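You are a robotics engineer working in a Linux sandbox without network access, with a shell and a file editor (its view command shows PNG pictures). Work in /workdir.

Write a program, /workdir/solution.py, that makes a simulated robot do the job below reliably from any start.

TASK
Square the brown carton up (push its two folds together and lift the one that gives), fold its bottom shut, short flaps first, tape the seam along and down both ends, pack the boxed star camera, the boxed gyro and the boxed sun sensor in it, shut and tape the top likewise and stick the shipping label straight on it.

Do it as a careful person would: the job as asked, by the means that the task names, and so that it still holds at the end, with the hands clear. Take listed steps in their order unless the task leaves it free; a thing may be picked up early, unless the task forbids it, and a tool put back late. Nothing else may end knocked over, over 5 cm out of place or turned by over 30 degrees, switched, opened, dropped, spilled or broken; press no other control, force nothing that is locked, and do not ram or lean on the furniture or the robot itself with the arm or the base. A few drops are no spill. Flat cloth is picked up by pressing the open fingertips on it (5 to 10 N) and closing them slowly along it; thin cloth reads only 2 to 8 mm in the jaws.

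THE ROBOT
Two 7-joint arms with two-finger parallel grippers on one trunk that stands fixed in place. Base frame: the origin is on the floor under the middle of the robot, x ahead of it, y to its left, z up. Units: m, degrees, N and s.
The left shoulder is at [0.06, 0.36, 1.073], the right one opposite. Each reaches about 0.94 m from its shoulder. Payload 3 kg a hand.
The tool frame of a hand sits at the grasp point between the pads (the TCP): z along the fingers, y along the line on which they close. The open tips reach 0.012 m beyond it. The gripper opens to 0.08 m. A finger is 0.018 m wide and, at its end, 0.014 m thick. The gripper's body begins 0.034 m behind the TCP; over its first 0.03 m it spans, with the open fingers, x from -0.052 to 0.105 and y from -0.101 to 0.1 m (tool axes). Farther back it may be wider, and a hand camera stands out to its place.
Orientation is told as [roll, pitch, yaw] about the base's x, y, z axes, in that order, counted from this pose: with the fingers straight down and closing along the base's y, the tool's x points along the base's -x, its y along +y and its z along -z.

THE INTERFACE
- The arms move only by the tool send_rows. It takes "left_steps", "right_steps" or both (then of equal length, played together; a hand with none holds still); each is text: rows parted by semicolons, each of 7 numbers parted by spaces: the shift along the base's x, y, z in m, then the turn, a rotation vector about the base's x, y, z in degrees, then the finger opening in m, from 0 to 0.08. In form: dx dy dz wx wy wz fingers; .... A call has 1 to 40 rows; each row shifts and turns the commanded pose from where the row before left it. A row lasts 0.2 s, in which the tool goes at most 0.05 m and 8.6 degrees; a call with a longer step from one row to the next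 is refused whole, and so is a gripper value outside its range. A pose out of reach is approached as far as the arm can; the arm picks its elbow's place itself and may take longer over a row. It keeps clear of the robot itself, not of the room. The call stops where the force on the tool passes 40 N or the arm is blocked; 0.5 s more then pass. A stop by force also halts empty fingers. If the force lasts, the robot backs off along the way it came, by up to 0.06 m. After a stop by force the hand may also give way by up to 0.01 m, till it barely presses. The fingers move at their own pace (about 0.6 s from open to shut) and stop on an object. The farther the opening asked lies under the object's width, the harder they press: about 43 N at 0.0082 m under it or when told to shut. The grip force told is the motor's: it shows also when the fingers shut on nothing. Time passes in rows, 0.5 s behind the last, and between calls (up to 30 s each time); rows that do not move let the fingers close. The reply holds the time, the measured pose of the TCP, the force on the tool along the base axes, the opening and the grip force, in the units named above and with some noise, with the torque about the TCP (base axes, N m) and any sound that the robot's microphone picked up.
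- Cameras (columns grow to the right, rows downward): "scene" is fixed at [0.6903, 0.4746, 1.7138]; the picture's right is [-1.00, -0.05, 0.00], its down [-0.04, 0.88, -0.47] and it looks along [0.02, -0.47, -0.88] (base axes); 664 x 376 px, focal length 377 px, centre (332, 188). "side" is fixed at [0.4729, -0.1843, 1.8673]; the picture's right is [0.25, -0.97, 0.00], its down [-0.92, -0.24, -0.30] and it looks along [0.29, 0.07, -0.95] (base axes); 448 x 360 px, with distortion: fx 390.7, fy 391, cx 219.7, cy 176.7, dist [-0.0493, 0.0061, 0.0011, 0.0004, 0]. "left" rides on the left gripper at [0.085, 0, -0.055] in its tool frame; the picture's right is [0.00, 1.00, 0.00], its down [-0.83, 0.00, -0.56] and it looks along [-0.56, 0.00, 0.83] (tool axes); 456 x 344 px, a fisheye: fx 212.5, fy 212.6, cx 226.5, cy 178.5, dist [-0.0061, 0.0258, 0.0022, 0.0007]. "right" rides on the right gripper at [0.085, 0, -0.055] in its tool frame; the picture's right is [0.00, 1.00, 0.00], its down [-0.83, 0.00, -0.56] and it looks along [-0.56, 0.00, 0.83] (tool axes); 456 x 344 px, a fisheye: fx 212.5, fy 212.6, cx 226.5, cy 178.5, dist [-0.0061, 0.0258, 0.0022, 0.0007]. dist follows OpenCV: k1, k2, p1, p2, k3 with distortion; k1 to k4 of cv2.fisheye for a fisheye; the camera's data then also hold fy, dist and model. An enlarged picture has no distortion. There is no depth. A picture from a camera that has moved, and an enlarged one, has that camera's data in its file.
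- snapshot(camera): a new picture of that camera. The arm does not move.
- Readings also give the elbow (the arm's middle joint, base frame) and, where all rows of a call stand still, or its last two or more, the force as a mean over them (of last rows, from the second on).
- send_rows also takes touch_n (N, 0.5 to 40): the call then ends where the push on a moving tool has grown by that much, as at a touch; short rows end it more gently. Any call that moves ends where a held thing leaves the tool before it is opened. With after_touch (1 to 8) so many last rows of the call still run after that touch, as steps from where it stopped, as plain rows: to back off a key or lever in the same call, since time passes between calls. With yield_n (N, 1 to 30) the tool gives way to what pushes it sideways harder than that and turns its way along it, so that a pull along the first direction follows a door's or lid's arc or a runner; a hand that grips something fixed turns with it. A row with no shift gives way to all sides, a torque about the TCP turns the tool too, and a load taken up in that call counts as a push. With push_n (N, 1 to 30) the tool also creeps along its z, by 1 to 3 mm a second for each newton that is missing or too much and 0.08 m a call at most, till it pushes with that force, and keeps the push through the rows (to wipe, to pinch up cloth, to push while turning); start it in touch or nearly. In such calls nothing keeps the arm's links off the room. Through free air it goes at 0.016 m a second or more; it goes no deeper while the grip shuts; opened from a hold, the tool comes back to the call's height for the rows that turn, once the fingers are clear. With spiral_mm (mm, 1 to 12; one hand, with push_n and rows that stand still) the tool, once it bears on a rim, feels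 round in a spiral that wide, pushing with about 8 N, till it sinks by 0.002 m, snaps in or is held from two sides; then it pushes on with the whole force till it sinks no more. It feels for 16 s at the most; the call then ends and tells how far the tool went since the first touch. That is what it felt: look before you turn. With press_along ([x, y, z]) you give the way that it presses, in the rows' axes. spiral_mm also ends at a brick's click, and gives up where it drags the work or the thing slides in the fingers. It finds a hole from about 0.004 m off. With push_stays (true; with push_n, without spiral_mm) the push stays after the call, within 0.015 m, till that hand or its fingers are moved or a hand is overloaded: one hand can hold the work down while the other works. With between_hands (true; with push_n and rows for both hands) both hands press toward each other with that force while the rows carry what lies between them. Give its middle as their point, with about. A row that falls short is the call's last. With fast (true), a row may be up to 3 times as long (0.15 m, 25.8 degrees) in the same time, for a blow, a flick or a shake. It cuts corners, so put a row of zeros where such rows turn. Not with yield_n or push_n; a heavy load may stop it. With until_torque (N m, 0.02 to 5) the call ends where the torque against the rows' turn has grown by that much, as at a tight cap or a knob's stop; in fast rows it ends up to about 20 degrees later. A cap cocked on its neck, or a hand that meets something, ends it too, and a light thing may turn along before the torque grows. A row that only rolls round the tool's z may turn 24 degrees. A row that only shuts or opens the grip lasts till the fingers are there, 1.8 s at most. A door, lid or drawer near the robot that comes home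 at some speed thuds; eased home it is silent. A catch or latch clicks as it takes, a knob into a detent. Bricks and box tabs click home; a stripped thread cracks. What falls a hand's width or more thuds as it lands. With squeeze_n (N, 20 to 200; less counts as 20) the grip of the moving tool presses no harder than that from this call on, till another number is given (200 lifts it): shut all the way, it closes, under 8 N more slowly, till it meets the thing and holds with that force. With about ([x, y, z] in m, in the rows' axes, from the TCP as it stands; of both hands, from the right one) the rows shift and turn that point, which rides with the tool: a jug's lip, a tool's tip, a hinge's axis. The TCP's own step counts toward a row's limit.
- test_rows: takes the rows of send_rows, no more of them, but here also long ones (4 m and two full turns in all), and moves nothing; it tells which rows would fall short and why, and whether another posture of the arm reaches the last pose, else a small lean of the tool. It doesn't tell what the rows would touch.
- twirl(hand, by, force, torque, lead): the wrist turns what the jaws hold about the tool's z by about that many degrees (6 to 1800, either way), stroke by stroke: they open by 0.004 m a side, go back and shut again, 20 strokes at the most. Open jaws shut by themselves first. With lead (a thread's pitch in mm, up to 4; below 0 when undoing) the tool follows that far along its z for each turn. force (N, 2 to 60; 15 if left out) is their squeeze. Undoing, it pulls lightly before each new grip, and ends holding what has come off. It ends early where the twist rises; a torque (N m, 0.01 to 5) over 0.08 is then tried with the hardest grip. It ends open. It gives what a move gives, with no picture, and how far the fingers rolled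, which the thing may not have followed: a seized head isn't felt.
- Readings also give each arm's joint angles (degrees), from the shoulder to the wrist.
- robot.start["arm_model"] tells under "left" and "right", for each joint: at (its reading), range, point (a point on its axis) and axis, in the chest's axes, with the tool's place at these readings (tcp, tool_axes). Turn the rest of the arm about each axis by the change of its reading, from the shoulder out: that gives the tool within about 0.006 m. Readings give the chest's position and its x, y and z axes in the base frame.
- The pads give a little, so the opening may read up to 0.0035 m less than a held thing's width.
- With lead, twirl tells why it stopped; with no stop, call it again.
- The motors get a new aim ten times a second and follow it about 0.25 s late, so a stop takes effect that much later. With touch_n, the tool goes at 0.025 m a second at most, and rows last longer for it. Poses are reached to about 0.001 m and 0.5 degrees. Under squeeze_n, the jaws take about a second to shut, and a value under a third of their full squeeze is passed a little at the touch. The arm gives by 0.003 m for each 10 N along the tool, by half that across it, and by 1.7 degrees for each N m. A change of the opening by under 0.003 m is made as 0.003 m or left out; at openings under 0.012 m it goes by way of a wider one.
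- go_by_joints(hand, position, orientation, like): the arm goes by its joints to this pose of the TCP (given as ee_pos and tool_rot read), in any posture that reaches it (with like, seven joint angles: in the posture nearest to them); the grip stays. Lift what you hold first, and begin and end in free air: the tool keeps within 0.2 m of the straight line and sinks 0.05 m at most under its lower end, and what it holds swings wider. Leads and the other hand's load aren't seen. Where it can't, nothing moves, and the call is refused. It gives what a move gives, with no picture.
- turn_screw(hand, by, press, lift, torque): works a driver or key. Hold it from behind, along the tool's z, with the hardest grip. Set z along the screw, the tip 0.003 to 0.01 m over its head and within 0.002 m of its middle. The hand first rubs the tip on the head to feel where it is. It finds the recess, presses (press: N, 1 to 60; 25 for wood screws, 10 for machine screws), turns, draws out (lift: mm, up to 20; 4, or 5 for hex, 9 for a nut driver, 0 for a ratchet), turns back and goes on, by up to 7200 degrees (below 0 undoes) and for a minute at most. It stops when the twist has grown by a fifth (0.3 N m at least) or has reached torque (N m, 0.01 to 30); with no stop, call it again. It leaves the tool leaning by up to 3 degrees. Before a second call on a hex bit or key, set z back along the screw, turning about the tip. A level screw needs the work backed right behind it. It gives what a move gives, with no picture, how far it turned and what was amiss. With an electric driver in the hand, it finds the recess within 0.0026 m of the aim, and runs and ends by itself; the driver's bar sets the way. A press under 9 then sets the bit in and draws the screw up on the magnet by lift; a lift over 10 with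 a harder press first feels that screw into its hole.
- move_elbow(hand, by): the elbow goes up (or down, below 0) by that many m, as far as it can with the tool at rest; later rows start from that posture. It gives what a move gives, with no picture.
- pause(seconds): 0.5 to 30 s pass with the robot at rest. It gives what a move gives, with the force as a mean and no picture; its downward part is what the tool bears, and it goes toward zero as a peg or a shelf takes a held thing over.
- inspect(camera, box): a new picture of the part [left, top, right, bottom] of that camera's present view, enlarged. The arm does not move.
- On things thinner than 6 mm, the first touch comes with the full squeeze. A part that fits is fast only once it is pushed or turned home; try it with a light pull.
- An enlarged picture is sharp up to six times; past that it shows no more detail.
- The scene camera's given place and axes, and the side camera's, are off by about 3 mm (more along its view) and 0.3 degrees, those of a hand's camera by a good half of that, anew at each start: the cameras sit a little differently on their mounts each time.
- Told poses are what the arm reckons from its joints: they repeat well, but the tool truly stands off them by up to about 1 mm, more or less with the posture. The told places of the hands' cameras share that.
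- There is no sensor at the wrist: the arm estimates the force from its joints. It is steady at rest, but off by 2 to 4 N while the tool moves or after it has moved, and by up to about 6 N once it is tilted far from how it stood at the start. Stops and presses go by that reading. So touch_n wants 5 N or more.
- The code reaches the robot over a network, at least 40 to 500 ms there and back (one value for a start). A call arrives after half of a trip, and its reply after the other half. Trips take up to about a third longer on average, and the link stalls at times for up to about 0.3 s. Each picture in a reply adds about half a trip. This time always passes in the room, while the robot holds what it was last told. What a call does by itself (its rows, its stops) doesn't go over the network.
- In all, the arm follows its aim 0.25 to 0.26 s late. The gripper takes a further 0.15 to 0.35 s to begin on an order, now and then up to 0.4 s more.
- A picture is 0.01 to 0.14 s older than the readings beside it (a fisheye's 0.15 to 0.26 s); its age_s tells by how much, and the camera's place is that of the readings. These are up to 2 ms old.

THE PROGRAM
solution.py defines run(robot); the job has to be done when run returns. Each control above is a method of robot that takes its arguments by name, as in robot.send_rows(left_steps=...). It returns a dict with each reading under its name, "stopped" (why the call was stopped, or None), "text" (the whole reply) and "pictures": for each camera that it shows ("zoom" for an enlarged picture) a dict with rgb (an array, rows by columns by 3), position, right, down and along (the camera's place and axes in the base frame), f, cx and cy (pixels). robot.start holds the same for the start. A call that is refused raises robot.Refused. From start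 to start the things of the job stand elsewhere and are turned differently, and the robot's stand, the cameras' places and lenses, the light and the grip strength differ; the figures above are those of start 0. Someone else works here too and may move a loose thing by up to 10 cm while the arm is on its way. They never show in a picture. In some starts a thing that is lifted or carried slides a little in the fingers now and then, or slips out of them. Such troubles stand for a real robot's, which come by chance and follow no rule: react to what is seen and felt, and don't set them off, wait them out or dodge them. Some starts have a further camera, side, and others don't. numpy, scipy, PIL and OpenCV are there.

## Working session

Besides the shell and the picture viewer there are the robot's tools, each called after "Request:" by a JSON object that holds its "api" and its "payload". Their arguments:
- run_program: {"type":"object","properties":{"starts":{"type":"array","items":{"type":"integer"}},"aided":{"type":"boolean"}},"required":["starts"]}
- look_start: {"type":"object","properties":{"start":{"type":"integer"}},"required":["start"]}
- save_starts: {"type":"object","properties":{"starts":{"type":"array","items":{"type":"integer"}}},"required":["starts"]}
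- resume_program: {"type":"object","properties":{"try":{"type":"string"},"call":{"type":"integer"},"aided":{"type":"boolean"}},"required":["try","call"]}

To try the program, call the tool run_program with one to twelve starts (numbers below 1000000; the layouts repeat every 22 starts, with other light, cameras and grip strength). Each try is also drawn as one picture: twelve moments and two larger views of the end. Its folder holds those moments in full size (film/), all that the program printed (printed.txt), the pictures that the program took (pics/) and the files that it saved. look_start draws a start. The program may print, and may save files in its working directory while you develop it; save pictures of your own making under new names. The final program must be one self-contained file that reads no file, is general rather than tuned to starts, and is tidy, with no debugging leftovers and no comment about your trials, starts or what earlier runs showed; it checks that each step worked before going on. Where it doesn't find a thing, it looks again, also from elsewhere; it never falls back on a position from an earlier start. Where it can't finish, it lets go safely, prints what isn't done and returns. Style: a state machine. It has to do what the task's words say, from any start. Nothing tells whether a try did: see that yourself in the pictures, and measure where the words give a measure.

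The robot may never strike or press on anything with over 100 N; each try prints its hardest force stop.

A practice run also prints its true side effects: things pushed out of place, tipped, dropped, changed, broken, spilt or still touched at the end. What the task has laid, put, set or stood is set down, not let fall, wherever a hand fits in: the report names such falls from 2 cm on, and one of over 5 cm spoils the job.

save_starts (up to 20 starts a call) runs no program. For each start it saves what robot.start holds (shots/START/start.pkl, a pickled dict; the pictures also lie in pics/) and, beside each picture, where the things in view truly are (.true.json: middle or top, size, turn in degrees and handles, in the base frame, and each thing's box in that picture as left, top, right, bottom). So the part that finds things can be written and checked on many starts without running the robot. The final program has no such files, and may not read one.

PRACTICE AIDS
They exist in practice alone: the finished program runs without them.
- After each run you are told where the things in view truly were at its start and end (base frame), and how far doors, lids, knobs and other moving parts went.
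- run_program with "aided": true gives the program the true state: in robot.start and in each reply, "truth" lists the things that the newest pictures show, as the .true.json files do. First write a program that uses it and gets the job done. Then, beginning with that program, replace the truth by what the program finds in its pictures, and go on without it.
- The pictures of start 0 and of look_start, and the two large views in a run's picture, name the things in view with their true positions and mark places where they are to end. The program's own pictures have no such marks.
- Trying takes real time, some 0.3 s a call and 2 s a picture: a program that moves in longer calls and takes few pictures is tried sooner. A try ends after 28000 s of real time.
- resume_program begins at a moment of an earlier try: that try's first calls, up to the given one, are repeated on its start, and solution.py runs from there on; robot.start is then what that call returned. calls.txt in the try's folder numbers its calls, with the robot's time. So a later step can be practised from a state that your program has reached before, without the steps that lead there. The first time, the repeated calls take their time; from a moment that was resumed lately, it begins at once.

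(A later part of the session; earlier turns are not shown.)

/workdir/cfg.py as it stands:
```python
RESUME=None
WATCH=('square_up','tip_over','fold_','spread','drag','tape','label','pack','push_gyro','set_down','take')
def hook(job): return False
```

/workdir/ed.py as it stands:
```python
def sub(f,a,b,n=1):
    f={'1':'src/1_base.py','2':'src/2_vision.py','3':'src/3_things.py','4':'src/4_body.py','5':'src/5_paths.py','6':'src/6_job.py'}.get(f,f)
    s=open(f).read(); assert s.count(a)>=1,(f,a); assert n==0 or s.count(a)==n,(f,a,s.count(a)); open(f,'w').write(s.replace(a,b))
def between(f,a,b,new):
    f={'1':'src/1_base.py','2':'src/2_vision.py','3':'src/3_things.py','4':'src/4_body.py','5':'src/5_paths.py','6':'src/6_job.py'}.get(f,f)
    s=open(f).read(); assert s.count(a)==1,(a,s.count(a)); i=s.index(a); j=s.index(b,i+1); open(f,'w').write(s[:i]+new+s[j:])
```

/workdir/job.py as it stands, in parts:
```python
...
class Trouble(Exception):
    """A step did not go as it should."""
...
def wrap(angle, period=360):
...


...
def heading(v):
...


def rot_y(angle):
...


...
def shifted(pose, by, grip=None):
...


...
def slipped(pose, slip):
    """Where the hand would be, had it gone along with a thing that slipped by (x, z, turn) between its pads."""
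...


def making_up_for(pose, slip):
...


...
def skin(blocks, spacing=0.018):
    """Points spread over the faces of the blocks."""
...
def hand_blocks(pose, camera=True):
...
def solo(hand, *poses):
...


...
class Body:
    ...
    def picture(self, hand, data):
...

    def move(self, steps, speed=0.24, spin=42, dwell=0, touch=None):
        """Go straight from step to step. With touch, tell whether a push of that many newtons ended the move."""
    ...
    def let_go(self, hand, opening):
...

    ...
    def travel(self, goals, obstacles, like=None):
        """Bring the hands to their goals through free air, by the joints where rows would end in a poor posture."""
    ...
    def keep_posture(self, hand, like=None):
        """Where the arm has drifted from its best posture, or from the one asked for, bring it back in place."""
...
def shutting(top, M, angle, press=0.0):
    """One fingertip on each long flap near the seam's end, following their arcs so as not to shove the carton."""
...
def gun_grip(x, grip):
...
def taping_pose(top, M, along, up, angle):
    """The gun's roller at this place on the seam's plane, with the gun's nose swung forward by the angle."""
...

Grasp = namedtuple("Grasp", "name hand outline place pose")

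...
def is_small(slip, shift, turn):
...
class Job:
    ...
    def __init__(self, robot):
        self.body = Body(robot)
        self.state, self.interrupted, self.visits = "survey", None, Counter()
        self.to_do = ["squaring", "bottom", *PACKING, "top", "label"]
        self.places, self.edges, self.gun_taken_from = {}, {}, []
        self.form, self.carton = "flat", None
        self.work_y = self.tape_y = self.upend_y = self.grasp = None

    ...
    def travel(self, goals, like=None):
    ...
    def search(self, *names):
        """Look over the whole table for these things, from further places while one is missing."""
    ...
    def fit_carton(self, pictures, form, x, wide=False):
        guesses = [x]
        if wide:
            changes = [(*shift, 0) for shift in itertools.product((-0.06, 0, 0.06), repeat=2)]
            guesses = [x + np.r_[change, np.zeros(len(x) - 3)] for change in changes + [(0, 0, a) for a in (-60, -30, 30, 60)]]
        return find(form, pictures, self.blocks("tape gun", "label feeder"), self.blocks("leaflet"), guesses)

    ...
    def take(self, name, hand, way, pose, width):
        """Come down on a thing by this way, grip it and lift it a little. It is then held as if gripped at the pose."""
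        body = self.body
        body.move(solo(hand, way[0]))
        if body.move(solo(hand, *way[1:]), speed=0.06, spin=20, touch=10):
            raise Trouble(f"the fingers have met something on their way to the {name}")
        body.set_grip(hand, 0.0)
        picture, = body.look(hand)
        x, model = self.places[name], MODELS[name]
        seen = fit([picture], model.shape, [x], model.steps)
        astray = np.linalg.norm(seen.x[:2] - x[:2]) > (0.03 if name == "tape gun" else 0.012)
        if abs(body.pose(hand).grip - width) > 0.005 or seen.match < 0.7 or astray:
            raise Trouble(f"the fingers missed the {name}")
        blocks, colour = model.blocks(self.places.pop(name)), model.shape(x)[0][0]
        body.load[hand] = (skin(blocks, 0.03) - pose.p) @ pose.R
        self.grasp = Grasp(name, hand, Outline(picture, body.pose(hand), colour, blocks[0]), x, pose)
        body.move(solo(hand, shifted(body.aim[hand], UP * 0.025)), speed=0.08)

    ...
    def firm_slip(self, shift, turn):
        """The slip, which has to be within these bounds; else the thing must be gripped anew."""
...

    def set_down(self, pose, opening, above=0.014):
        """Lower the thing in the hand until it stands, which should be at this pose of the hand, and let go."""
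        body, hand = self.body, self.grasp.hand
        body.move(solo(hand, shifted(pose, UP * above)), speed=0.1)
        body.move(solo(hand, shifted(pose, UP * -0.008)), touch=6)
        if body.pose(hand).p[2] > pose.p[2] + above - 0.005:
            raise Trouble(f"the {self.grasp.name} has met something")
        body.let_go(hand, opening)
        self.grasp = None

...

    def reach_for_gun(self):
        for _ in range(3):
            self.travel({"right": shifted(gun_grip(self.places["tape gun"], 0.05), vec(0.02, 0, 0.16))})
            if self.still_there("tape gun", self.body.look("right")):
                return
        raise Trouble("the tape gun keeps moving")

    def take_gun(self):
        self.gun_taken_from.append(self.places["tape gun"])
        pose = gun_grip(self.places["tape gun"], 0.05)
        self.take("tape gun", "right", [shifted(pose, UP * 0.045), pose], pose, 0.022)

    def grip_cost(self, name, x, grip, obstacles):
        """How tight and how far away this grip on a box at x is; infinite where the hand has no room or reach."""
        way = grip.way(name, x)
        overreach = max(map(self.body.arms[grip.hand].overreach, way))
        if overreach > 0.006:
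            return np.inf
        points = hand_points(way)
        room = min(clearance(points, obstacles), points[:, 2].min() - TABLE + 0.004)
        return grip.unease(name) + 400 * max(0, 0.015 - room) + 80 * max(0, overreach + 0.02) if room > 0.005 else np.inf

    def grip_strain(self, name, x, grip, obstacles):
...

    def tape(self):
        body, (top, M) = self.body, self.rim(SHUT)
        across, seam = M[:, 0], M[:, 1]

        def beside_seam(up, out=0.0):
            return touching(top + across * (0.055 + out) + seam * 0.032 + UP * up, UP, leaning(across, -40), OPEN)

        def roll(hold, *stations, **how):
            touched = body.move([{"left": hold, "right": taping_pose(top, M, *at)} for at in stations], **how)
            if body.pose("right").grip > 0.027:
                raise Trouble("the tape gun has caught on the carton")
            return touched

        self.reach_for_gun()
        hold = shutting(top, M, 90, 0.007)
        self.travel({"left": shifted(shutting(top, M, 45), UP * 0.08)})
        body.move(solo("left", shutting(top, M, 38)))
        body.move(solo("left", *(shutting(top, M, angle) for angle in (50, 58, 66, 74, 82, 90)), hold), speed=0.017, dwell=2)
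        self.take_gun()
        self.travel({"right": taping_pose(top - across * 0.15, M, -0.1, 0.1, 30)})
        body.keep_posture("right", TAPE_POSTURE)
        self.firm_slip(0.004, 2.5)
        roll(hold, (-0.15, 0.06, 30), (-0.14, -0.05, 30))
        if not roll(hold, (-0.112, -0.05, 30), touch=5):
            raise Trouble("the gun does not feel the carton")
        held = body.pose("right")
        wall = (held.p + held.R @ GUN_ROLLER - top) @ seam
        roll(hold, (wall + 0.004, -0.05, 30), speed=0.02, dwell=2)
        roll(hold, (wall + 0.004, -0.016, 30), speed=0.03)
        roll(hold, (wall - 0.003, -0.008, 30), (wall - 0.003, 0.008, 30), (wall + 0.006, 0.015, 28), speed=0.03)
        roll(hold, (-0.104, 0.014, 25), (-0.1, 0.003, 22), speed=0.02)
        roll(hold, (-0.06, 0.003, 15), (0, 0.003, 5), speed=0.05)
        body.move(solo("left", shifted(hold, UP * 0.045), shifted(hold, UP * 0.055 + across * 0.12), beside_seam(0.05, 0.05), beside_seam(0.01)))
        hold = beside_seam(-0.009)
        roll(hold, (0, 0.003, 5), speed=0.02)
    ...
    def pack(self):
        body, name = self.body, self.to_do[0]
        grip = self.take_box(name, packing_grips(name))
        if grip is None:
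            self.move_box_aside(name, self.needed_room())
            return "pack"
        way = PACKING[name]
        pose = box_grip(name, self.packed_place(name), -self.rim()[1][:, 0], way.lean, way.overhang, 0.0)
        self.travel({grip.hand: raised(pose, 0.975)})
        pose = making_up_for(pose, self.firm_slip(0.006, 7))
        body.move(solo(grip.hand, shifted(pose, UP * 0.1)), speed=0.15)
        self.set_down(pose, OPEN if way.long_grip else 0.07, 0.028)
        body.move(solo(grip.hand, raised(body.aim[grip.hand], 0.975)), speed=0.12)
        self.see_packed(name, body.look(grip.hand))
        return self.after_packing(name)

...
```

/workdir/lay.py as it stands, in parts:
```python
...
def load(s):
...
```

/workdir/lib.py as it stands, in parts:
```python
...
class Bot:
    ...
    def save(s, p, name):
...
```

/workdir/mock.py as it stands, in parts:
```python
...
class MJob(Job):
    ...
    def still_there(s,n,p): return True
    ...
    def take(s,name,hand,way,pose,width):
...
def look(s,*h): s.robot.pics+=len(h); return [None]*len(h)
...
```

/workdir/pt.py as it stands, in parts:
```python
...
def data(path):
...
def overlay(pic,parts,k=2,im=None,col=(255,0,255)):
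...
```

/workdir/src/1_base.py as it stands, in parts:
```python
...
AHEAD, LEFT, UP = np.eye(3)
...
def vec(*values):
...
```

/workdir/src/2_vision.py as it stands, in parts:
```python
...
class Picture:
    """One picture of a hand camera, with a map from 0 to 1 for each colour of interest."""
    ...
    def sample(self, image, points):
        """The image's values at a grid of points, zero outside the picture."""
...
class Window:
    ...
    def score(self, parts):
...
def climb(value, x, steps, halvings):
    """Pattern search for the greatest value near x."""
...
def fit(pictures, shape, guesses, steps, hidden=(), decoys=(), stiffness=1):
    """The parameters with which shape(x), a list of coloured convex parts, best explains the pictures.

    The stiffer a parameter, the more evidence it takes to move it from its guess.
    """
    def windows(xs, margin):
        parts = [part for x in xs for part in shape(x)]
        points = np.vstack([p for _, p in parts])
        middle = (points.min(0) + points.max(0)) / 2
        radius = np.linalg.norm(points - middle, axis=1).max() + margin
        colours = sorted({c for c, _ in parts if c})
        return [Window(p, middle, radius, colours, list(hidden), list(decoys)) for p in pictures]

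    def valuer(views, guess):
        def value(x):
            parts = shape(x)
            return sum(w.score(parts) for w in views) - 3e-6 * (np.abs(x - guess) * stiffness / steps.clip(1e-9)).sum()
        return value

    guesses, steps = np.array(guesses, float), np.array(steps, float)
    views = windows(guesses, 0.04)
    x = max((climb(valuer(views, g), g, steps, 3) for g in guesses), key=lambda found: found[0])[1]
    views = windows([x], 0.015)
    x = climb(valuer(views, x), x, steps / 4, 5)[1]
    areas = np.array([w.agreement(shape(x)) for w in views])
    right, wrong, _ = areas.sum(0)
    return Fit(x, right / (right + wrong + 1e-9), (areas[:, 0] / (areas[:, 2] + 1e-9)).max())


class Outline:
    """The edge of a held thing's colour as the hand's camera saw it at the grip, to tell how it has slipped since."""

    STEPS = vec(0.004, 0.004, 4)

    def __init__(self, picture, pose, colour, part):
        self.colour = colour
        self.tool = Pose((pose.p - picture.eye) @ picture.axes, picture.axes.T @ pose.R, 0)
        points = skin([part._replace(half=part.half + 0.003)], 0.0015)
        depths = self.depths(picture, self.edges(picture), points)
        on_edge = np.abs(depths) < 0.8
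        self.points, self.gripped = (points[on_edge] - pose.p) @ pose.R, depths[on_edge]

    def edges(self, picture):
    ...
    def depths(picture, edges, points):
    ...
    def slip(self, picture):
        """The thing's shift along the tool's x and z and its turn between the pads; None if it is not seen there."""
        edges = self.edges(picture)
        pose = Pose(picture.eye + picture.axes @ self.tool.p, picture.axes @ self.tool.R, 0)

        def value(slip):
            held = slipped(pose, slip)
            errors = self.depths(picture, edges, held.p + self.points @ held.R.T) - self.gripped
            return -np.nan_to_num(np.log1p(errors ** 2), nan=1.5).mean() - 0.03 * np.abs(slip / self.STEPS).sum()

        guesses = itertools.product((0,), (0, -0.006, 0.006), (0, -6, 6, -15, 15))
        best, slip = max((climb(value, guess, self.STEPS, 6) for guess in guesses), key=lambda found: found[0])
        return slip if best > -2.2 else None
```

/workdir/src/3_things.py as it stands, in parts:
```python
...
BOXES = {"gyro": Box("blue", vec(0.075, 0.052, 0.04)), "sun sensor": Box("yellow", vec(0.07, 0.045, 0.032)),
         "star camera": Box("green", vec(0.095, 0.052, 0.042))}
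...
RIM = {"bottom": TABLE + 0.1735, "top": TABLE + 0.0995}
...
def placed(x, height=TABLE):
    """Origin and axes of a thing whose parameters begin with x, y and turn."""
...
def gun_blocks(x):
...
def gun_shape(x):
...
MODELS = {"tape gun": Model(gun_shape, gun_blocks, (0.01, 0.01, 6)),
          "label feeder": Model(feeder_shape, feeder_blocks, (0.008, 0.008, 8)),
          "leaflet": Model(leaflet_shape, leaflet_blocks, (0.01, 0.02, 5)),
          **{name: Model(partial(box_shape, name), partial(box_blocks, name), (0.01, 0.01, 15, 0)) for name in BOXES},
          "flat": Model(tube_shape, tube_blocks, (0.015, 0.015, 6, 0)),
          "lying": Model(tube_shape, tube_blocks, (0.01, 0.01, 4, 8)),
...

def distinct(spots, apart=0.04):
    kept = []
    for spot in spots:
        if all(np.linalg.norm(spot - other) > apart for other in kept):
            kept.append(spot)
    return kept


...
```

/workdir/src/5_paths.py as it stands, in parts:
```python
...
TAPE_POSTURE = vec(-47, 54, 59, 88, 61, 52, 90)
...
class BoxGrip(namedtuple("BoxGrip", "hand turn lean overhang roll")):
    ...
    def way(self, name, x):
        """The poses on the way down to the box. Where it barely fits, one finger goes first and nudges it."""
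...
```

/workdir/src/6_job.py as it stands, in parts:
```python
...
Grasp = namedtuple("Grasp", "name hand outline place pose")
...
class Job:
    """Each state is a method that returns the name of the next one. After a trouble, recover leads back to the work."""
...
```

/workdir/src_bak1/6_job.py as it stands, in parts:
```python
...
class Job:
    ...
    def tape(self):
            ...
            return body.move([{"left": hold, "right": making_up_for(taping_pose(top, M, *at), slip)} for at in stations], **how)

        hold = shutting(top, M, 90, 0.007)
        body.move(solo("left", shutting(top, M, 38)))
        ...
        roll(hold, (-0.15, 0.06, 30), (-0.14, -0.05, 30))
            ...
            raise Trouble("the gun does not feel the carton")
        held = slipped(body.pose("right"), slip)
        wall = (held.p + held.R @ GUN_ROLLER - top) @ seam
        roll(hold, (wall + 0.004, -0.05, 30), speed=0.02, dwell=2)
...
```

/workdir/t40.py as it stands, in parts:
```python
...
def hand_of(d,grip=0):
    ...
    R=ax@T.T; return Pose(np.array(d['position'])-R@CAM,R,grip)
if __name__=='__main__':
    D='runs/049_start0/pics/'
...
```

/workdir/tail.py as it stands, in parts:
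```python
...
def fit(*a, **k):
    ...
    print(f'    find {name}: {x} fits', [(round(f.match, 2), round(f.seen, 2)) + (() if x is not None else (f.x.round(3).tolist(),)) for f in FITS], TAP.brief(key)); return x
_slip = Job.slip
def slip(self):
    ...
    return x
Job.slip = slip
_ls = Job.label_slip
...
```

```bash
cd /workdir && cat > lp.py <<'E'
from t40 import *
import re,glob
def snaps(run):
    """call number -> picture path (no extension)"""
    log=open(f'runs/{run}/log.txt').read().split('\n')
    s=[int(re.findall(r'\[(\d+) ',l)[0]) for l in log if ' snap ' in l and l.lstrip().startswith('[')]
    pics=[f[:-4] for f in sorted(glob.glob(f'runs/{run}/pics/*.png'),key=lambda f:int(f.split('/')[-1].split('_')[0])) if '/000_' not in f]
    return dict(zip(s,pics[-len(s):]))
def pic(run,n,grip=0.08):
    S=snaps(run); hand=S[n].split('_')[-1]
    first=[f for f in S.values() if f.endswith(hand)][0]
    w=Picture(data(first),[]).white
    d=data(S[n]); return Picture(d,hand_blocks(hand_of(d,grip),camera=False),w)
def mp(p,*names,k=1):
    return cv2.resize((np.dstack([p.maps[n] for n in names]+[p.maps['red']*0]*(3-len(names)))*255).clip(0,255).astype(np.uint8),None,fx=k,fy=k)
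E
cat > t55.py <<'E'
from lp import *
r='053_start6'
a=pic(r,96,0.022); x=vec(0.8077,-0.4606,0.56)
f=fit([a],gun_shape,[x],MODELS['tape gun'].steps); print(f,a.white)
b=pic(r,153,0.022); c=pic(r,157,0.022); d=pic(r,189,0.022)
Image.fromarray(np.vstack([np.hstack([overlay(p,gun_shape(x) if p is a else [],1) for p in (a,b,c,d)]),np.hstack([mp(p,'red','card') for p in (a,b,c,d)])])).save('v/a.png')
E
python3 t55.py
```

```text
Fit(x=array([ 0.848 , -0.4614,  0.4663]), match=np.float64(0.8883267774863448), seen=np.float64(0.7769165415350184)) [148.3865 146.3604 138.4706]
```

View /workdir/v/a.png

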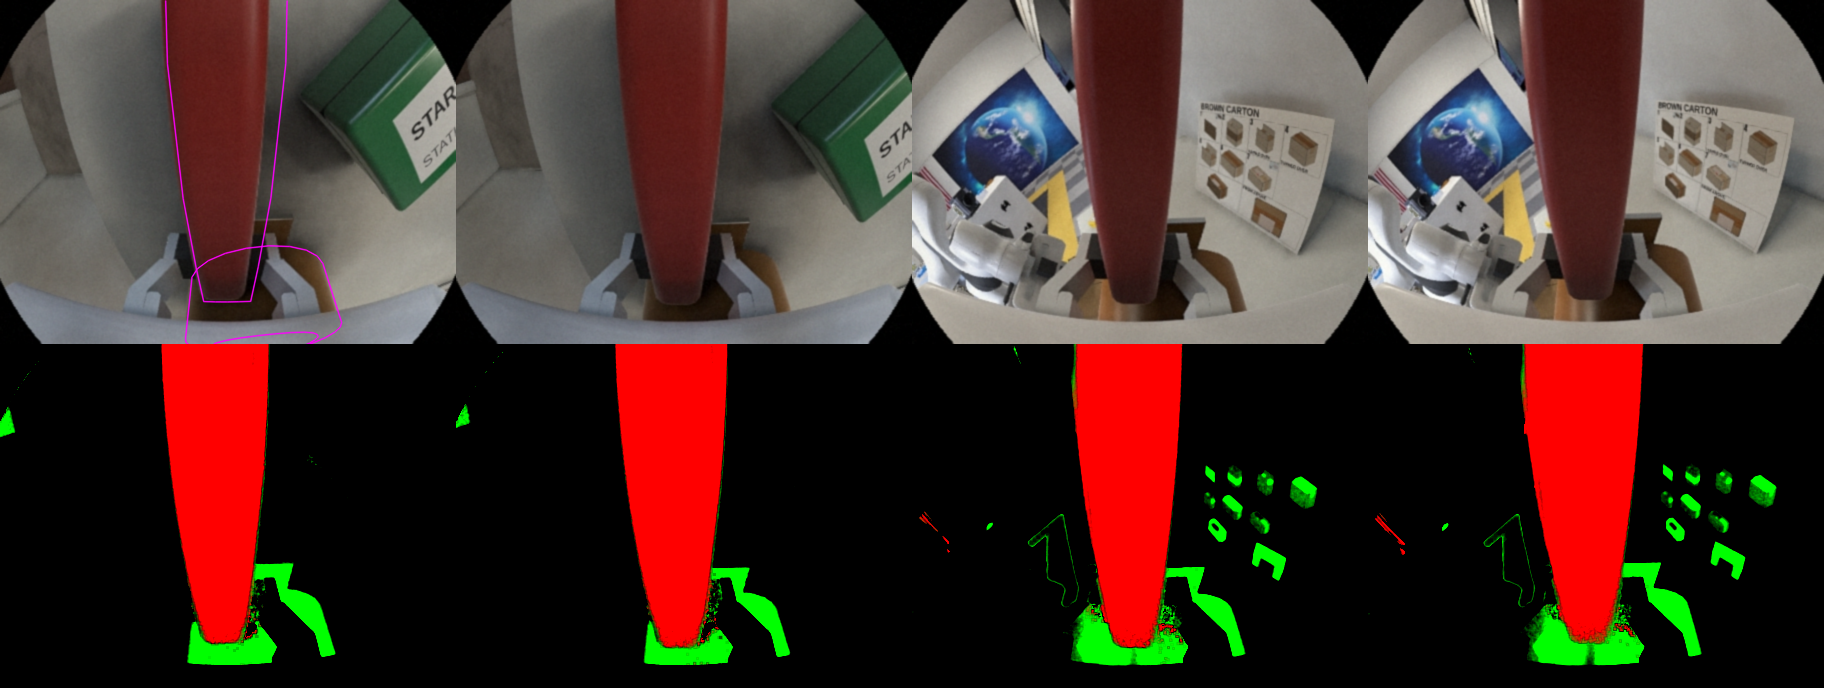

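```bash
cd /workdir && cat > t56.py <<'E'
from lp import *
import pickle
out=[]
for D in sorted(glob.glob('runs/048*')+glob.glob('runs/05[13]*')):
    run=D[5:]; log=open(D+'/log.txt').read().split('\n'); S=snaps(run)
    last=grip=None; gx=None
    for l in log:
        m=re.match(r' *\[(\d+) .*? (\w+):\d+ snap (\w+)',l)
        if m:
            last=int(m[1])
            if m[2]=='take': grip=last; gt=cur
        m=re.search(r'find tape gun: \[(.*?)\].*red tape gun \[(.*?)\] y(\S+) t(\S+)',l)
        if m: cur=(np.array(m[1].split(),float),np.array(m[2].split(','),float),float(m[3]))
        elif 'find ' in l and 'gun' not in l: cur=None if 'cur' not in dir() else cur
        m=re.match(r' +slip tape gun (\[.*?\]|None) truth: red tape gun \[(.*?)\] y(\S+) t(\S+)',l)
        if m:
            h=hand_of(data(S[last])); c=np.array(m[2].split(','),float); yaw,tilt=float(m[3]),float(m[4])
            h0=hand_of(data(S[grip]))
            rel=(c-h.p)@h.R; rel0=(gt[1]-h0.p)@h0.R
            # turn about tool y that explains yaw and tilt
            def err(a):
                R=h.R@rot_y(a); x,z=-R[:,0],-R[:,2]
                if tilt<45: return abs(np.degrees(np.arccos(z[2]))-tilt)+0.01*abs(a-2)
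                return min(abs(wrap(heading(x)-yaw,180)),99)*0.5+abs(np.degrees(np.arccos(z[2]))-tilt)
            a=min(np.arange(-20,20,0.25),key=err)
            tr=vec(rel[0]-rel0[0]*cos(a),rel[2]-rel0[2]+rel0[0]*sin(a),a)
            est=None if m[1]=='None' else np.array(m[1][1:-1].split(),float)
            out.append((run,grip,last,gt[0],tr,est,tilt))
            print(run[:3]+'/'+run[9:],last,'R' if tilt>45 else 't',(tr*(1000,1000,1)).round(1),None if est is None else (est*(1000,1000,1)).round(1),end=' | ' if len(out)%3 else '\n')
pickle.dump(out,open('slips.pkl','wb'))
E
python3 t56.py | sed 's/  */ /g'
```

```text
048/0 40 t [-0.1 0. 0.5] [0. 0. 0.] | 048/0 106 R [ 0.5 -0.1 0. ] [ 1. -4. -4.] | 048/0 112 t [ 0.2 -0.4 0.2] [0. 0. 0.]
048/0 134 R [ 0.9 -0.4 0.2] [0. 0. 0.] | 048/0 157 t [0.9 0.1 0.2] [-4.9 2.5 0. ] | 048/0 453 R [ 0.9 -0.4 0.5] [0. 0. 0.]
048/0 477 t [ 0.7 0.5 -0.5] [0. 0. 0.] | 048/2 26 t [-0.2 -0.3 0.5] [0. 0. 0.] | 048/2 91 R [-1.5 -1.4 0.2] [ 5.6 -5.5 -5.1]
048/2 97 t [0.7 0.1 0.2] [0. 0. 0.] | 048/2 118 R [-2.3 -1.2 0.8] [4.1 0.6 0.8] | 048/2 124 t [-0.7 -0.6 0.8] [0. 0. 0.]
048/2 145 R [-2.3 -1.8 0.5] [ 6.3 -0.6 -1. ] | 048/2 151 t [-0.7 -0.8 0.8] [0. 0. 0.] | 048/2 191 R [-1.4 -1.9 1.2] [0. 0. 0.]
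048/2 216 t [ 0.7 -0.7 1. ] [0. 0. 0.] | 048/2 541 R [-1.7 -1. 0.2] [ 4. 0. -2.8] | 048/2 547 t [0.5 0.4 0. ] [0. 0. 0.]
048/2 568 R [-2.3 -0.6 0.2] [-0.5 -4. 0. ] | 048/2 574 t [-0.4 -0.4 0.8] [0. 0. 0.] | 048/2 595 R [-2.3 -1.5 0.2] [5. 0. 1.6]
048/2 601 t [0.3 0.1 0.8] [0. 0. 0.] | 048/2 622 R [-1.8 -0.9 0.5] [0. 0. 0.] | 048/2 647 t [0.4 0.4 1. ] [-3.6 3. 1. ]
051/14 54 t [ 0.2 -0.3 0.2] [0. 0. 0.] | 051/14 119 R [ 0.3 -0.9 0. ] [0. 0. 0.] | 051/14 147 t [-0.2 0.2 0.2] [0. 0. 0.]
051/14 298 R [ 0.1 -0.9 0.2] [0. 0. 0.] | 051/14 322 t [0.1 0.2 1. ] [0. 0. 0.] | 051/17 121 R [-0.5 -2.7 5.5] [8.3 0. 5.8]
051/17 130 t [ 0.3 -0.2 12. ] [-41.1 -6. 7.2] | 051/2 26 t [ 0.3 -0.1 0.2] [0. 0. 0.] | 051/2 92 R [-2.1 -1.9 0.5] [0. 0. 0.]
051/2 117 t [ 1.5 -0.6 2. ] [0. 0. 0.] | 051/2 321 R [-2.7 -2. 0.8] [0. 0. 0.] | 051/4 26 t [0.1 0.4 0. ] [0. 0. 0.]
053/11 40 t [0.3 0.4 0.2] [0. 0. 0.] | 053/11 110 R [0.9 0.3 0.2] [0. 0. 0.] | 053/11 135 t [0.7 0.7 0.2] [0. 0. 0.]
053/11 287 R [-0.3 -0.4 0.5] [0. 0. 0.] | 053/11 310 t [ 0.2 -0.3 4.2] [ 3.7 -0.4 5.4] | 053/20 31 t [ 1. -0.2 0.2] [0. 0. 0.]
053/21 26 t [-0.5 -0.6 0.2] [0. 0. 0.] | 053/3 26 t [-0.1 0.2 0.2] [0. 0. 0.] | 053/3 96 R [-1.9 -1.8 0.2] [0. 0. 0.]
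053/3 120 t [0.3 0.2 0.5] [0. 0. 0.] | 053/3 298 R [-2.2 -1.5 0. ] [-4.6 2. 0.2] | 053/3 304 t [-0. 0.6 0.2] [0. 0. 0.]
053/3 326 R [-1.6 -1.4 0. ] [0. 0. 0.] | 053/3 349 t [0.9 0.3 0.2] [0. 0. 0.] | 053/5 40 t [ 0.9 -0.4 0.5] [0. 0. 0.]
053/6 31 t [1.5 0.8 4. ] [3.9 0. 4.5] | 053/6 157 R [0.5 0.6 0.5] [-5. 2. 0.5] | 053/6 163 t [0.4 0.3 0.5] [0. 0. 0.]
053/6 189 R [2. 0.5 4. ] [2.1 0.4 3.2] | 053/6 195 t [1.1 0.5 3.5] [ 5.5 -1. 4. ] | 053/6 221 R [0.4 0.5 0. ] [0. 0. 0.]
053/6 240 t [0.5 0.3 1. ] [0. 0. 0.] | 053/6 265 R [1.4 0.8 0. ] [0. 0. 0.] | 053/6 283 t [1.6 0.4 4. ] [ 3.1 -5. 1.5]
053/6 310 R [0.9 0.1 0.8] [-4.8 1.5 1. ] | 053/6 316 t [-0. 1.5 -1.5] [0. 0. 0.] | 053/7 26 t [0. 0. 0.2] [ 5.4 -2. -2. ]
```

```bash
cd /workdir && cat > t57.py <<'E'
from lp import *
import pickle,copy
from multiprocessing import Pool
D=pickle.load(open('slips.pkl','rb'))
def est(o,picture,w,off=0):
    edges=o.edges(picture)
    pose=Pose(picture.eye+picture.axes@o.tool.p,picture.axes@o.tool.R,0)
    pts=o.points+(off,0,0)
    def value(slip):
        held=slipped(pose,slip)
        errors=o.depths(picture,edges,held.p+pts@held.R.T)-o.gripped
        return -np.nan_to_num(np.log1p(errors**2),nan=1.5).mean()-np.abs(slip/o.STEPS)@w
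    guesses=itertools.product((0,),(0,-0.006,0.006),(0,-6,6,-15,15))
    return max((climb(value,g,o.STEPS,6) for g in guesses),key=lambda f:f[0])
def one(d):
    run,g,n,x,tr,e,tilt=d
    a=pic(run,g,0.022); b=pic(run,n,0.022); S=snaps(run)
    o=Outline(a,hand_of(data(S[g])),'red',gun_blocks(x)[0])
    return [np.r_[est(o,b,vec(*w),off)[1]*(1000,1000,1),est(o,b,vec(*w),off)[0]] for w,off in (((0.03,0.03,0.03),0),((0.1,0.1,0.03),0),((0.2,0.2,0.03),0),((0.1,0.1,0.03),0.012),((0.2,0.2,0.03),0.012))]
if __name__=='__main__':
    R=np.array(Pool(4).map(one,D)); T=np.array([d[4] for d in D])
    for k in range(R.shape[1]):
        print(k,'shift>4:',(np.hypot(R[:,k,0],R[:,k,1])>4).sum(),'of',len(D),'median x',np.median(R[:,k,0]),'turn err pct',np.percentile(np.abs(R[:,k,2]-T[:,2]),[50,90,97,100]).round(1),'value',np.percentile(R[:,k,3],[0,3,50]).round(2))
    for d,r in zip(D,R):
        if abs(d[4][2])>2.5 or abs(r[2,2])>2: print(d[0],d[2],d[4][2],r[1].round(1),r[2].round(1))
E
python3 t57.py
```

```text
0 shift>4: 7 of 63 median x 0.0 turn err pct [0.5 1.6 2.  9.9] value [-1.95 -1.14 -0.52]
1 shift>4: 4 of 63 median x 0.0 turn err pct [0.6 1.6 1.8 2.2] value [-2.43 -1.22 -0.55]
2 shift>4: 1 of 63 median x 0.0 turn err pct [0.6 1.5 1.8 1.8] value [-2.58 -1.31 -0.57]
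3 shift>4: 46 of 63 median x -8.25 turn err pct [1.  2.4 2.9 6. ] value [-2.52 -1.37 -0.91]
4 shift>4: 15 of 63 median x -0.5 turn err pct [0.8 2.4 3.6 3.9] value [-2.59 -1.53 -1.08]
051_start17 121 5.5 [ 6.2  0.4  6.  -1.6] [ 0.8  1.1  6.  -1.7]
051_start17 130 12.0 [-12.6  -2.   13.9  -2.4] [-0.8 -6.1 12.9 -2.6]
053_start11 310 4.25 [ 2.3  0.1  5.9 -1. ] [ 2.3  0.1  5.9 -1.1]
053_start6 31 4.0 [ 3.5  0.   4.4 -0.9] [ 3.5  0.   4.4 -1. ]
053_start6 189 4.0 [ 2.1  0.2  3.2 -0.9] [ 1.9  0.5  3.5 -1. ]
053_start6 195 3.5 [ 0.8  0.   4.4 -1. ] [ 0.5  0.   4.2 -1. ]
053_start6 283 4.0 [ 0.  -4.2  1.8 -1.2] [ 0.   0.   5.4 -1.3]
```

```bash
cd /workdir && grep -h "    slip [gs]" runs/053_*/log.txt runs/051_*/log.txt | grep -v "\[0. 0. 0.\].* t[01]$" | cut -c9-120; sed -n "/STATE pack/,/STATE fold_short/p" runs/053_start3/log.txt | grep -A12 "take:1337" | grep -B3 -A6 "slid" | sed 's/ q\[[^]]*\]//g; s/truth: brown carton.*t90//' | cut -c1-200; grep -n "missed" -B9 runs/053_start19/log.txt | sed 's/ q\[[^]]*\]//g' | grep -v truth: | cut -c1-160
```

```text
 sun sensor [-0.0005  0.0034 -0.375 ] truth: sun sensor [0.783, 0.552, 0.791] y90.0 t11
 sun sensor [ 0.0061 -0.0031  1.375 ] truth: sun sensor [0.598, 0.003, 0.966] y89.0 t0
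 sun sensor [ 0.0029 -0.0012  0.    ] truth: sun sensor [0.828, 0.246, 0.795] y-161.0 t0
 sun sensor [ 0.003  -0.0015 -0.625 ] truth: sun sensor [0.596, 0.004, 0.966] y89.0 t0
 gyro [ 0.0015 -0.0011 -2.5   ] truth: gyro [0.577, 0.377, 0.8] y180.0 t1
 gyro None truth: gyro [0.699, 0.445, 0.8] y-135.0 t0
 sun sensor [-0.0005  0.0079 10.    ] truth: sun sensor [0.576, -0.445, 0.796] y180.0 t0
 sun sensor [ 0.0025 -0.001   0.    ] truth: sun sensor [0.593, -0.001, 0.966] y-93.0 t0
 sun sensor [ 0.002  -0.0008  0.    ] truth: sun sensor [0.589, 0.003, 0.965] y88.0 t0
 sun sensor [-0.0005 -0.0041 -1.5   ] truth: sun sensor [0.775, 0.288, 0.799] y9.0 t30
 sun sensor [ 0.002  0.    -0.75 ] truth: sun sensor [0.593, 0.003, 0.965] y88.0 t0
 star camera [ 0.0015 -0.0011  0.5   ] truth: star camera [0.643, 0.0, 0.96] y-2.0 t0
 gyro [ 0.0015 -0.0018 -1.375 ] truth: gyro [0.583, 0.552, 0.799] y135.0 t2
 [204 473s] travel:1253 send | L [0.5989 0.0024 0.9767] F[-1 0 -1] g0.0697
 [205 473s] slip:1341 snap left
    slip sun sensor [ 0.0061 -0.0031  1.375 ] truth: sun sensor [0.598, 0.003, 0.966] y89.0 t0
pack: the sun sensor has slid in the fingers
STATE recover call 205 t=473 wall=754
 [206 476s] free_hands:1879 send | R [ 0.5502 -0.4197 1.1001] F[0 0 1] g0.0796
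 [207 478s] free_hands:1879 send | L [0.5982 0.0019 1.0014] F[1 1 0] g0.0697 | R [ 0.5502 -0.4196 1.1449] F[-1 0 -1] g0.0796
 [208 480s] free_hands:1879 send | L [0.5985 0.0027 1.0694] F[ 1 2 -1] g0.0697 | R [ 0.5502 -0.4196 1.1447] F[-1 0 -1] g0.0796
 [209 481s] travel:1253 send | R [ 0.5501 -0.4196 1.1448] F[-1 0 -1] g0.0796
 [210 486s] travel:1253 send | L [0.8283 0.2459 0.8075] F[ 0 2 -1] g0.0697
90- [47 87s] reach_for_gun:1375 snap right
92- [48 89s] take:1324 send | R [ 0.7067 -0.3723 0.8144] F[-2 2 2] g0.0499
94- [49 92s] take:1325 send | R [ 0.7066 -0.3727 0.7691] F[-2 2 1] g0.0499
96- [50 94s] take:1327 send | R [ 0.7063 -0.3727 0.7692] F[-3 2 0] g0.0218
98- [51 94s] take:1328 snap right
99:make_room: the fingers missed the tape gun
```

```bash
cd /workdir && sed -n "/STATE tape/,\$p" runs/053_start6/log.txt | grep "find bottom" | cut -c17-100; grep -B7 "out of reach" runs/053_start6/log.txt | grep -v "truth:" | cut -c1-200 | head -24
```

```text
 [ 0.639  -0.0105 68.375   1.3125 90.     90.     56.6875 61.375 ] fits [(0.97, 0.93
 [ 0.633  -0.0044 66.375   1.1875 90.     90.     56.6875 64.375 ] fits [(0.97, 0.93
 [ 0.6269  0.0016 64.375   1.4375 90.     90.     56.125  62.5   ] fits [(0.97, 0.93
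 [ 0.6239  0.0071 64.     -1.0312 90.     90.     57.4375 60.4375] fits [(0.98, 0.93
 [ 0.6179  0.0131 63.      0.6562 90.     90.     56.5    61.9375] fits [(0.97, 0.94
 [ 0.6209  0.0153 62.125  -1.5938 90.     90.     89.5    88.9375] fits [(0.97, 0.94
 [ 0.6209  0.0153 63.625  -0.5938 90.     90.     87.8125 88.9375] fits [(0.97, 0.94
 TEXT heard: rip, rip, rip
 [229 437s] tape:1687 send | L [0.6181 0.0845 0.9426] F[-1 1 -2] g0.0798 q[ -8 29 28 105 30 60 -117]
 [230 439s] tape:1689 send | L [0.6176 0.0838 0.9331] F[-8 3 21] g0.0798 q[ -8 30 28 106 30 59 -118] | R [ 0.6609 -0.0064 1.1056] F[ 3 -3 6] g0.0221 q[-43 49 82 111 112 21 21]
 [231 444s] tape:1690 send | L [0.6183 0.0847 0.9333] F[-9 4 22] g0.0798 q[ -8 30 28 105 30 59 -118] | R [0.404 0.1238 1.0347] F[ 1 -2 1] g0.0228 q[-34 34 84 139 164 46 -86]
 TEXT right hand out of reach, approached as far as the arm can: row 21 (row 21: joint 5 at its end (1 is at the shoulder); short by 0.015 m and 3.0 degrees) / heard: rip, rip, rip
tape: a pose is out of reach
STATE recover call 231 t=444 wall=764
 [232 445s] free_hands:1879 send | L [0.6183 0.0847 0.9333] F[-8 3 21] g0.0798 q[ -8 30 28 105 30 59 -118]
 [233 447s] free_hands:1879 send | L [0.6234 0.0959 0.9641] F[-2 0 -2] g0.0798 q[ -9 27 28 104 30 63 -117] | R [0.404 0.1236 1.057 ] F[ 2 -2 -7] g0.0219 q[-39 13 90 140 164 48 -64]
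 [234 448s] free_hands:1879 send | L [0.6237 0.0959 0.9833] F[-3 1 -3] g0.0798 q[ -9 26 28 104 30 65 -116] | R [0.4044 0.1233 1.0568] F[ 1 -2 -8] g0.0219 q[-39 13 90 140 164 49 -64]
 TEXT right hand out of reach, approached as far as the arm can: row 1 (row 1: joint 5 at its end (1 is at the shoulder); short by 0.004 m and 1.0 degrees)
recover: a pose is out of reach
--
 [273 524s] tape:1687 send | L [0.6216 0.0858 0.9461] F[-1 2 -3] g0.0798 q[-37 48 64 106 -3 56 -97]
 TEXT heard: rip
 [274 525s] tape:1689 send | L [0.6214 0.0851 0.9335] F[-6 4 16] g0.0798 q[-36 49 63 106 -4 54 -97] | R [ 0.6642 -0.0064 1.1047] F[ 3 -2 7] g0.0221 q[-43 51 82 110 116 19 16]
 [275 530s] tape:1690 send | L [0.6219 0.0852 0.9335] F[-5 2 15] g0.0798 q[-36 49 63 106 -4 54 -97] | R [0.4159 0.1249 1.0397] F[ 1 -1 1] g0.0223 q[-32 28 82 138 164 47 -79]
 TEXT right hand out of reach, approached as far as the arm can: row 20 (row 20: joint 5 at its end (1 is at the shoulder); short by 0.008 m and 2.0 degrees) / heard: rip, rip
tape: a pose is out of reach
```

```bash
cd /workdir && python3 - <<'E'
from ed import *
sub('2','''    def valuer(views, guess):
        def value(x):
            parts = shape(x)
            return sum(w.score(parts) for w in views) - 3e-6 * (np.abs(x - guess) * stiffness / steps.clip(1e-9)).sum()
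        return value
''','''    def valuer(views, guess):
        expected = np.where(np.greater(stiffness, 1), guesses[0], guess)

        def value(x):
            parts = shape(x)
            return sum(w.score(parts) for w in views) - 3e-6 * (np.abs(x - expected) * stiffness / steps.clip(1e-9)).sum()
        return value
''')
sub('2','The stiffer a parameter, the more evidence it takes to move it from its guess.','The stiffer a parameter, the more evidence it takes to move it from the first guess.')
sub('2','''    STEPS = vec(0.004, 0.004, 4)
''','''    STEPS = vec(0.004, 0.004, 4)
    STIFFNESS = vec(0.17, 0.17, 0.03)
''')
sub('2','0.03 * np.abs(slip / self.STEPS).sum()','np.abs(slip / self.STEPS) @ self.STIFFNESS')
sub('2','return slip if best > -2.2 else None','return slip if best > -2.4 else None')
sub('3','def distinct(','''def lies_at(name, x, picture):
    """Whether the picture from the hand that grips a thing shows it in this place."""
    if name in BOXES:
        seen = fit([picture], MODELS[name].shape, [x], MODELS[name].steps)
        return seen.match > 0.7 and np.linalg.norm(seen.x[:2] - x[:2]) < 0.012
    origin, M = placed(x)
    handle, beyond_it = picture.sample(picture.maps["red"], origin + np.array(
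        [[M @ (along, across, 0.045) for across in np.linspace(-0.022, -0.012, 9)] for along in (-0.05, -0.016)])).mean(1)
    return handle > 0.5 > beyond_it


def distinct(''')
sub('6','''        guesses = [x]
        if wide:''','''        guesses = [x] + ([np.r_[x[:4], 20, 20, x[6:]], np.r_[x[:6], 10, 10]] if form in RIM else [])
        if wide:''')
between('6','''        x, model = self.places[name], MODELS[name]
        seen =''','    def set_down(','''        if abs(body.pose(hand).grip - width) > 0.005 or not lies_at(name, self.places[name], picture):
            raise Trouble(f"the fingers missed the {name}")
        blocks = self.blocks(name)
        body.load[hand] = (skin(blocks, 0.03) - pose.p) @ pose.R
        self.grasp = Grasp(name, hand, self.places.pop(name), pose)
        body.move(solo(hand, shifted(body.aim[hand], UP * 0.025)), speed=0.08)
        return picture

''')
between('6','    def set_down(','    def reach_for_gun(','''    def set_down(self, pose, opening, above=0.03):
        """Lower the thing in the hand until it stands, which should be at this pose of the hand, and let go."""
        body, hand = self.body, self.grasp.hand
        body.move(solo(hand, shifted(pose, UP * above)), speed=0.1)
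        body.move(solo(hand, shifted(pose, UP * -0.008)), touch=6)
        if body.pose(hand).p[2] > pose.p[2] + above - 0.005:
            raise Trouble(f"the {self.grasp.name} has met something")
        body.let_go(hand, opening)
        self.grasp = None

    def put_on_table(self, x, pose):
        name, hand = self.grasp[:2]
        self.travel({hand: shifted(pose, UP * 0.045)})
        slip = self.gun_slip() if name == "tape gun" else None
        self.set_down(pose if slip is None else making_up_for(pose, slip), pose.grip, 0.04)
        self.places[name] = x
        self.body.move(solo(hand, shifted(self.body.aim[hand], UP * 0.09)), speed=0.15)

''')
between('6','    def take_gun(','    def grip_cost(','''    def take_gun(self):
        if not self.still_there("tape gun", self.body.look("right")):
            raise Trouble("the tape gun has been moved")
        x = self.places["tape gun"]
        pose = gun_grip(x, 0.05)
        self.gun_taken_from.append(x)
        picture = self.take("tape gun", "right", [shifted(pose, UP * 0.045), pose], pose, 0.022)
        self.handle = Outline(picture, pose, "red", gun_blocks(x)[0])

    def gun_slip(self):
        """How the gun has slid and turned between the pads since it was gripped; None if far."""
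        slip = self.handle.slip(*self.body.look("right"))
        return np.zeros(3) if slip is not None and is_small(slip, 0.004, 2.5) else slip

''')
sub('6','Grasp = namedtuple("Grasp", "name hand outline place pose")','Grasp = namedtuple("Grasp", "name hand place pose")')
sub('6','self.upend_y = self.grasp = None','self.upend_y = self.grasp = self.handle = None')
between('6','''        def roll(hold, *stations''','''        roll(hold, (-0.15, 0.06, 30)''','''        def roll(hold, *stations, **how):
            touched = body.move([{"left": hold, "right": making_up_for(taping_pose(top, M, *at), slip)} for at in stations], **how)
            if body.pose("right").grip > 0.027:
                raise Trouble("the tape gun has caught on the carton")
            return touched

        self.reach_for_gun()
        hold, shut = shutting(top, M, 90, 0.007), [shutting(top, M, angle) for angle in (38, 50, 58, 66, 74, 82, 90)]
        self.travel({"left": shifted(shutting(top, M, 45), UP * 0.08)})
        body.move(solo("left", shut[0]))
        body.move(solo("left", *shut, hold), speed=0.017, dwell=2)
        try:
            slip = self.raise_gun(taping_pose(top - across * 0.15, M, -0.1, 0.1, 30))
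        except Trouble:
            body.move(solo("left", *shut[::-1]), speed=0.03)
            raise
''')
sub('6','''        held = body.pose("right")
''','''        held = slipped(body.pose("right"), slip)
''')
sub('6','''    def tape(self):
''','''    def raise_gun(self, pose):
        """Pick the gun up and hold it ready for taping; tell how it has slipped on the way."""
        self.take_gun()
        self.travel({"right": pose})
        self.body.keep_posture("right", TAPE_POSTURE)
        slip = self.gun_slip()
        if slip is None or not is_small(slip, 0.004, 7):
            raise Trouble("the tape gun has slid in the fingers")
        return slip

    def tape(self):
''')
sub('6','''        pose = making_up_for(pose, self.firm_slip(0.006, 7))
''','')
sub('6','0.07, 0.028)','0.07)')
sub('tail.py','_slip = Job.slip','_slip = Job.gun_slip')
sub('tail.py','Job.slip = slip','Job.gun_slip = slip')
E
grep -n "slip\|Outline\|fit\|search\|find" mock.py | cut -c1-200
```

```text
1:"""kinematic mock: runs the job with ideal perception, to find bugs and reach problems"""
50:    def slip(s): s.body.robot.pics+=1; return np.zeros(3)
51:    def search(s,*names):
55:    def fit_carton(s,p,form,x,wide=False): return x
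61:    def label_slip(s): return np.zeros(3)
64:job.Outline=lambda *a: None
65:job.fit=lambda p,shape,g,*a: Fit(np.array(g[0],float),1,1)
```

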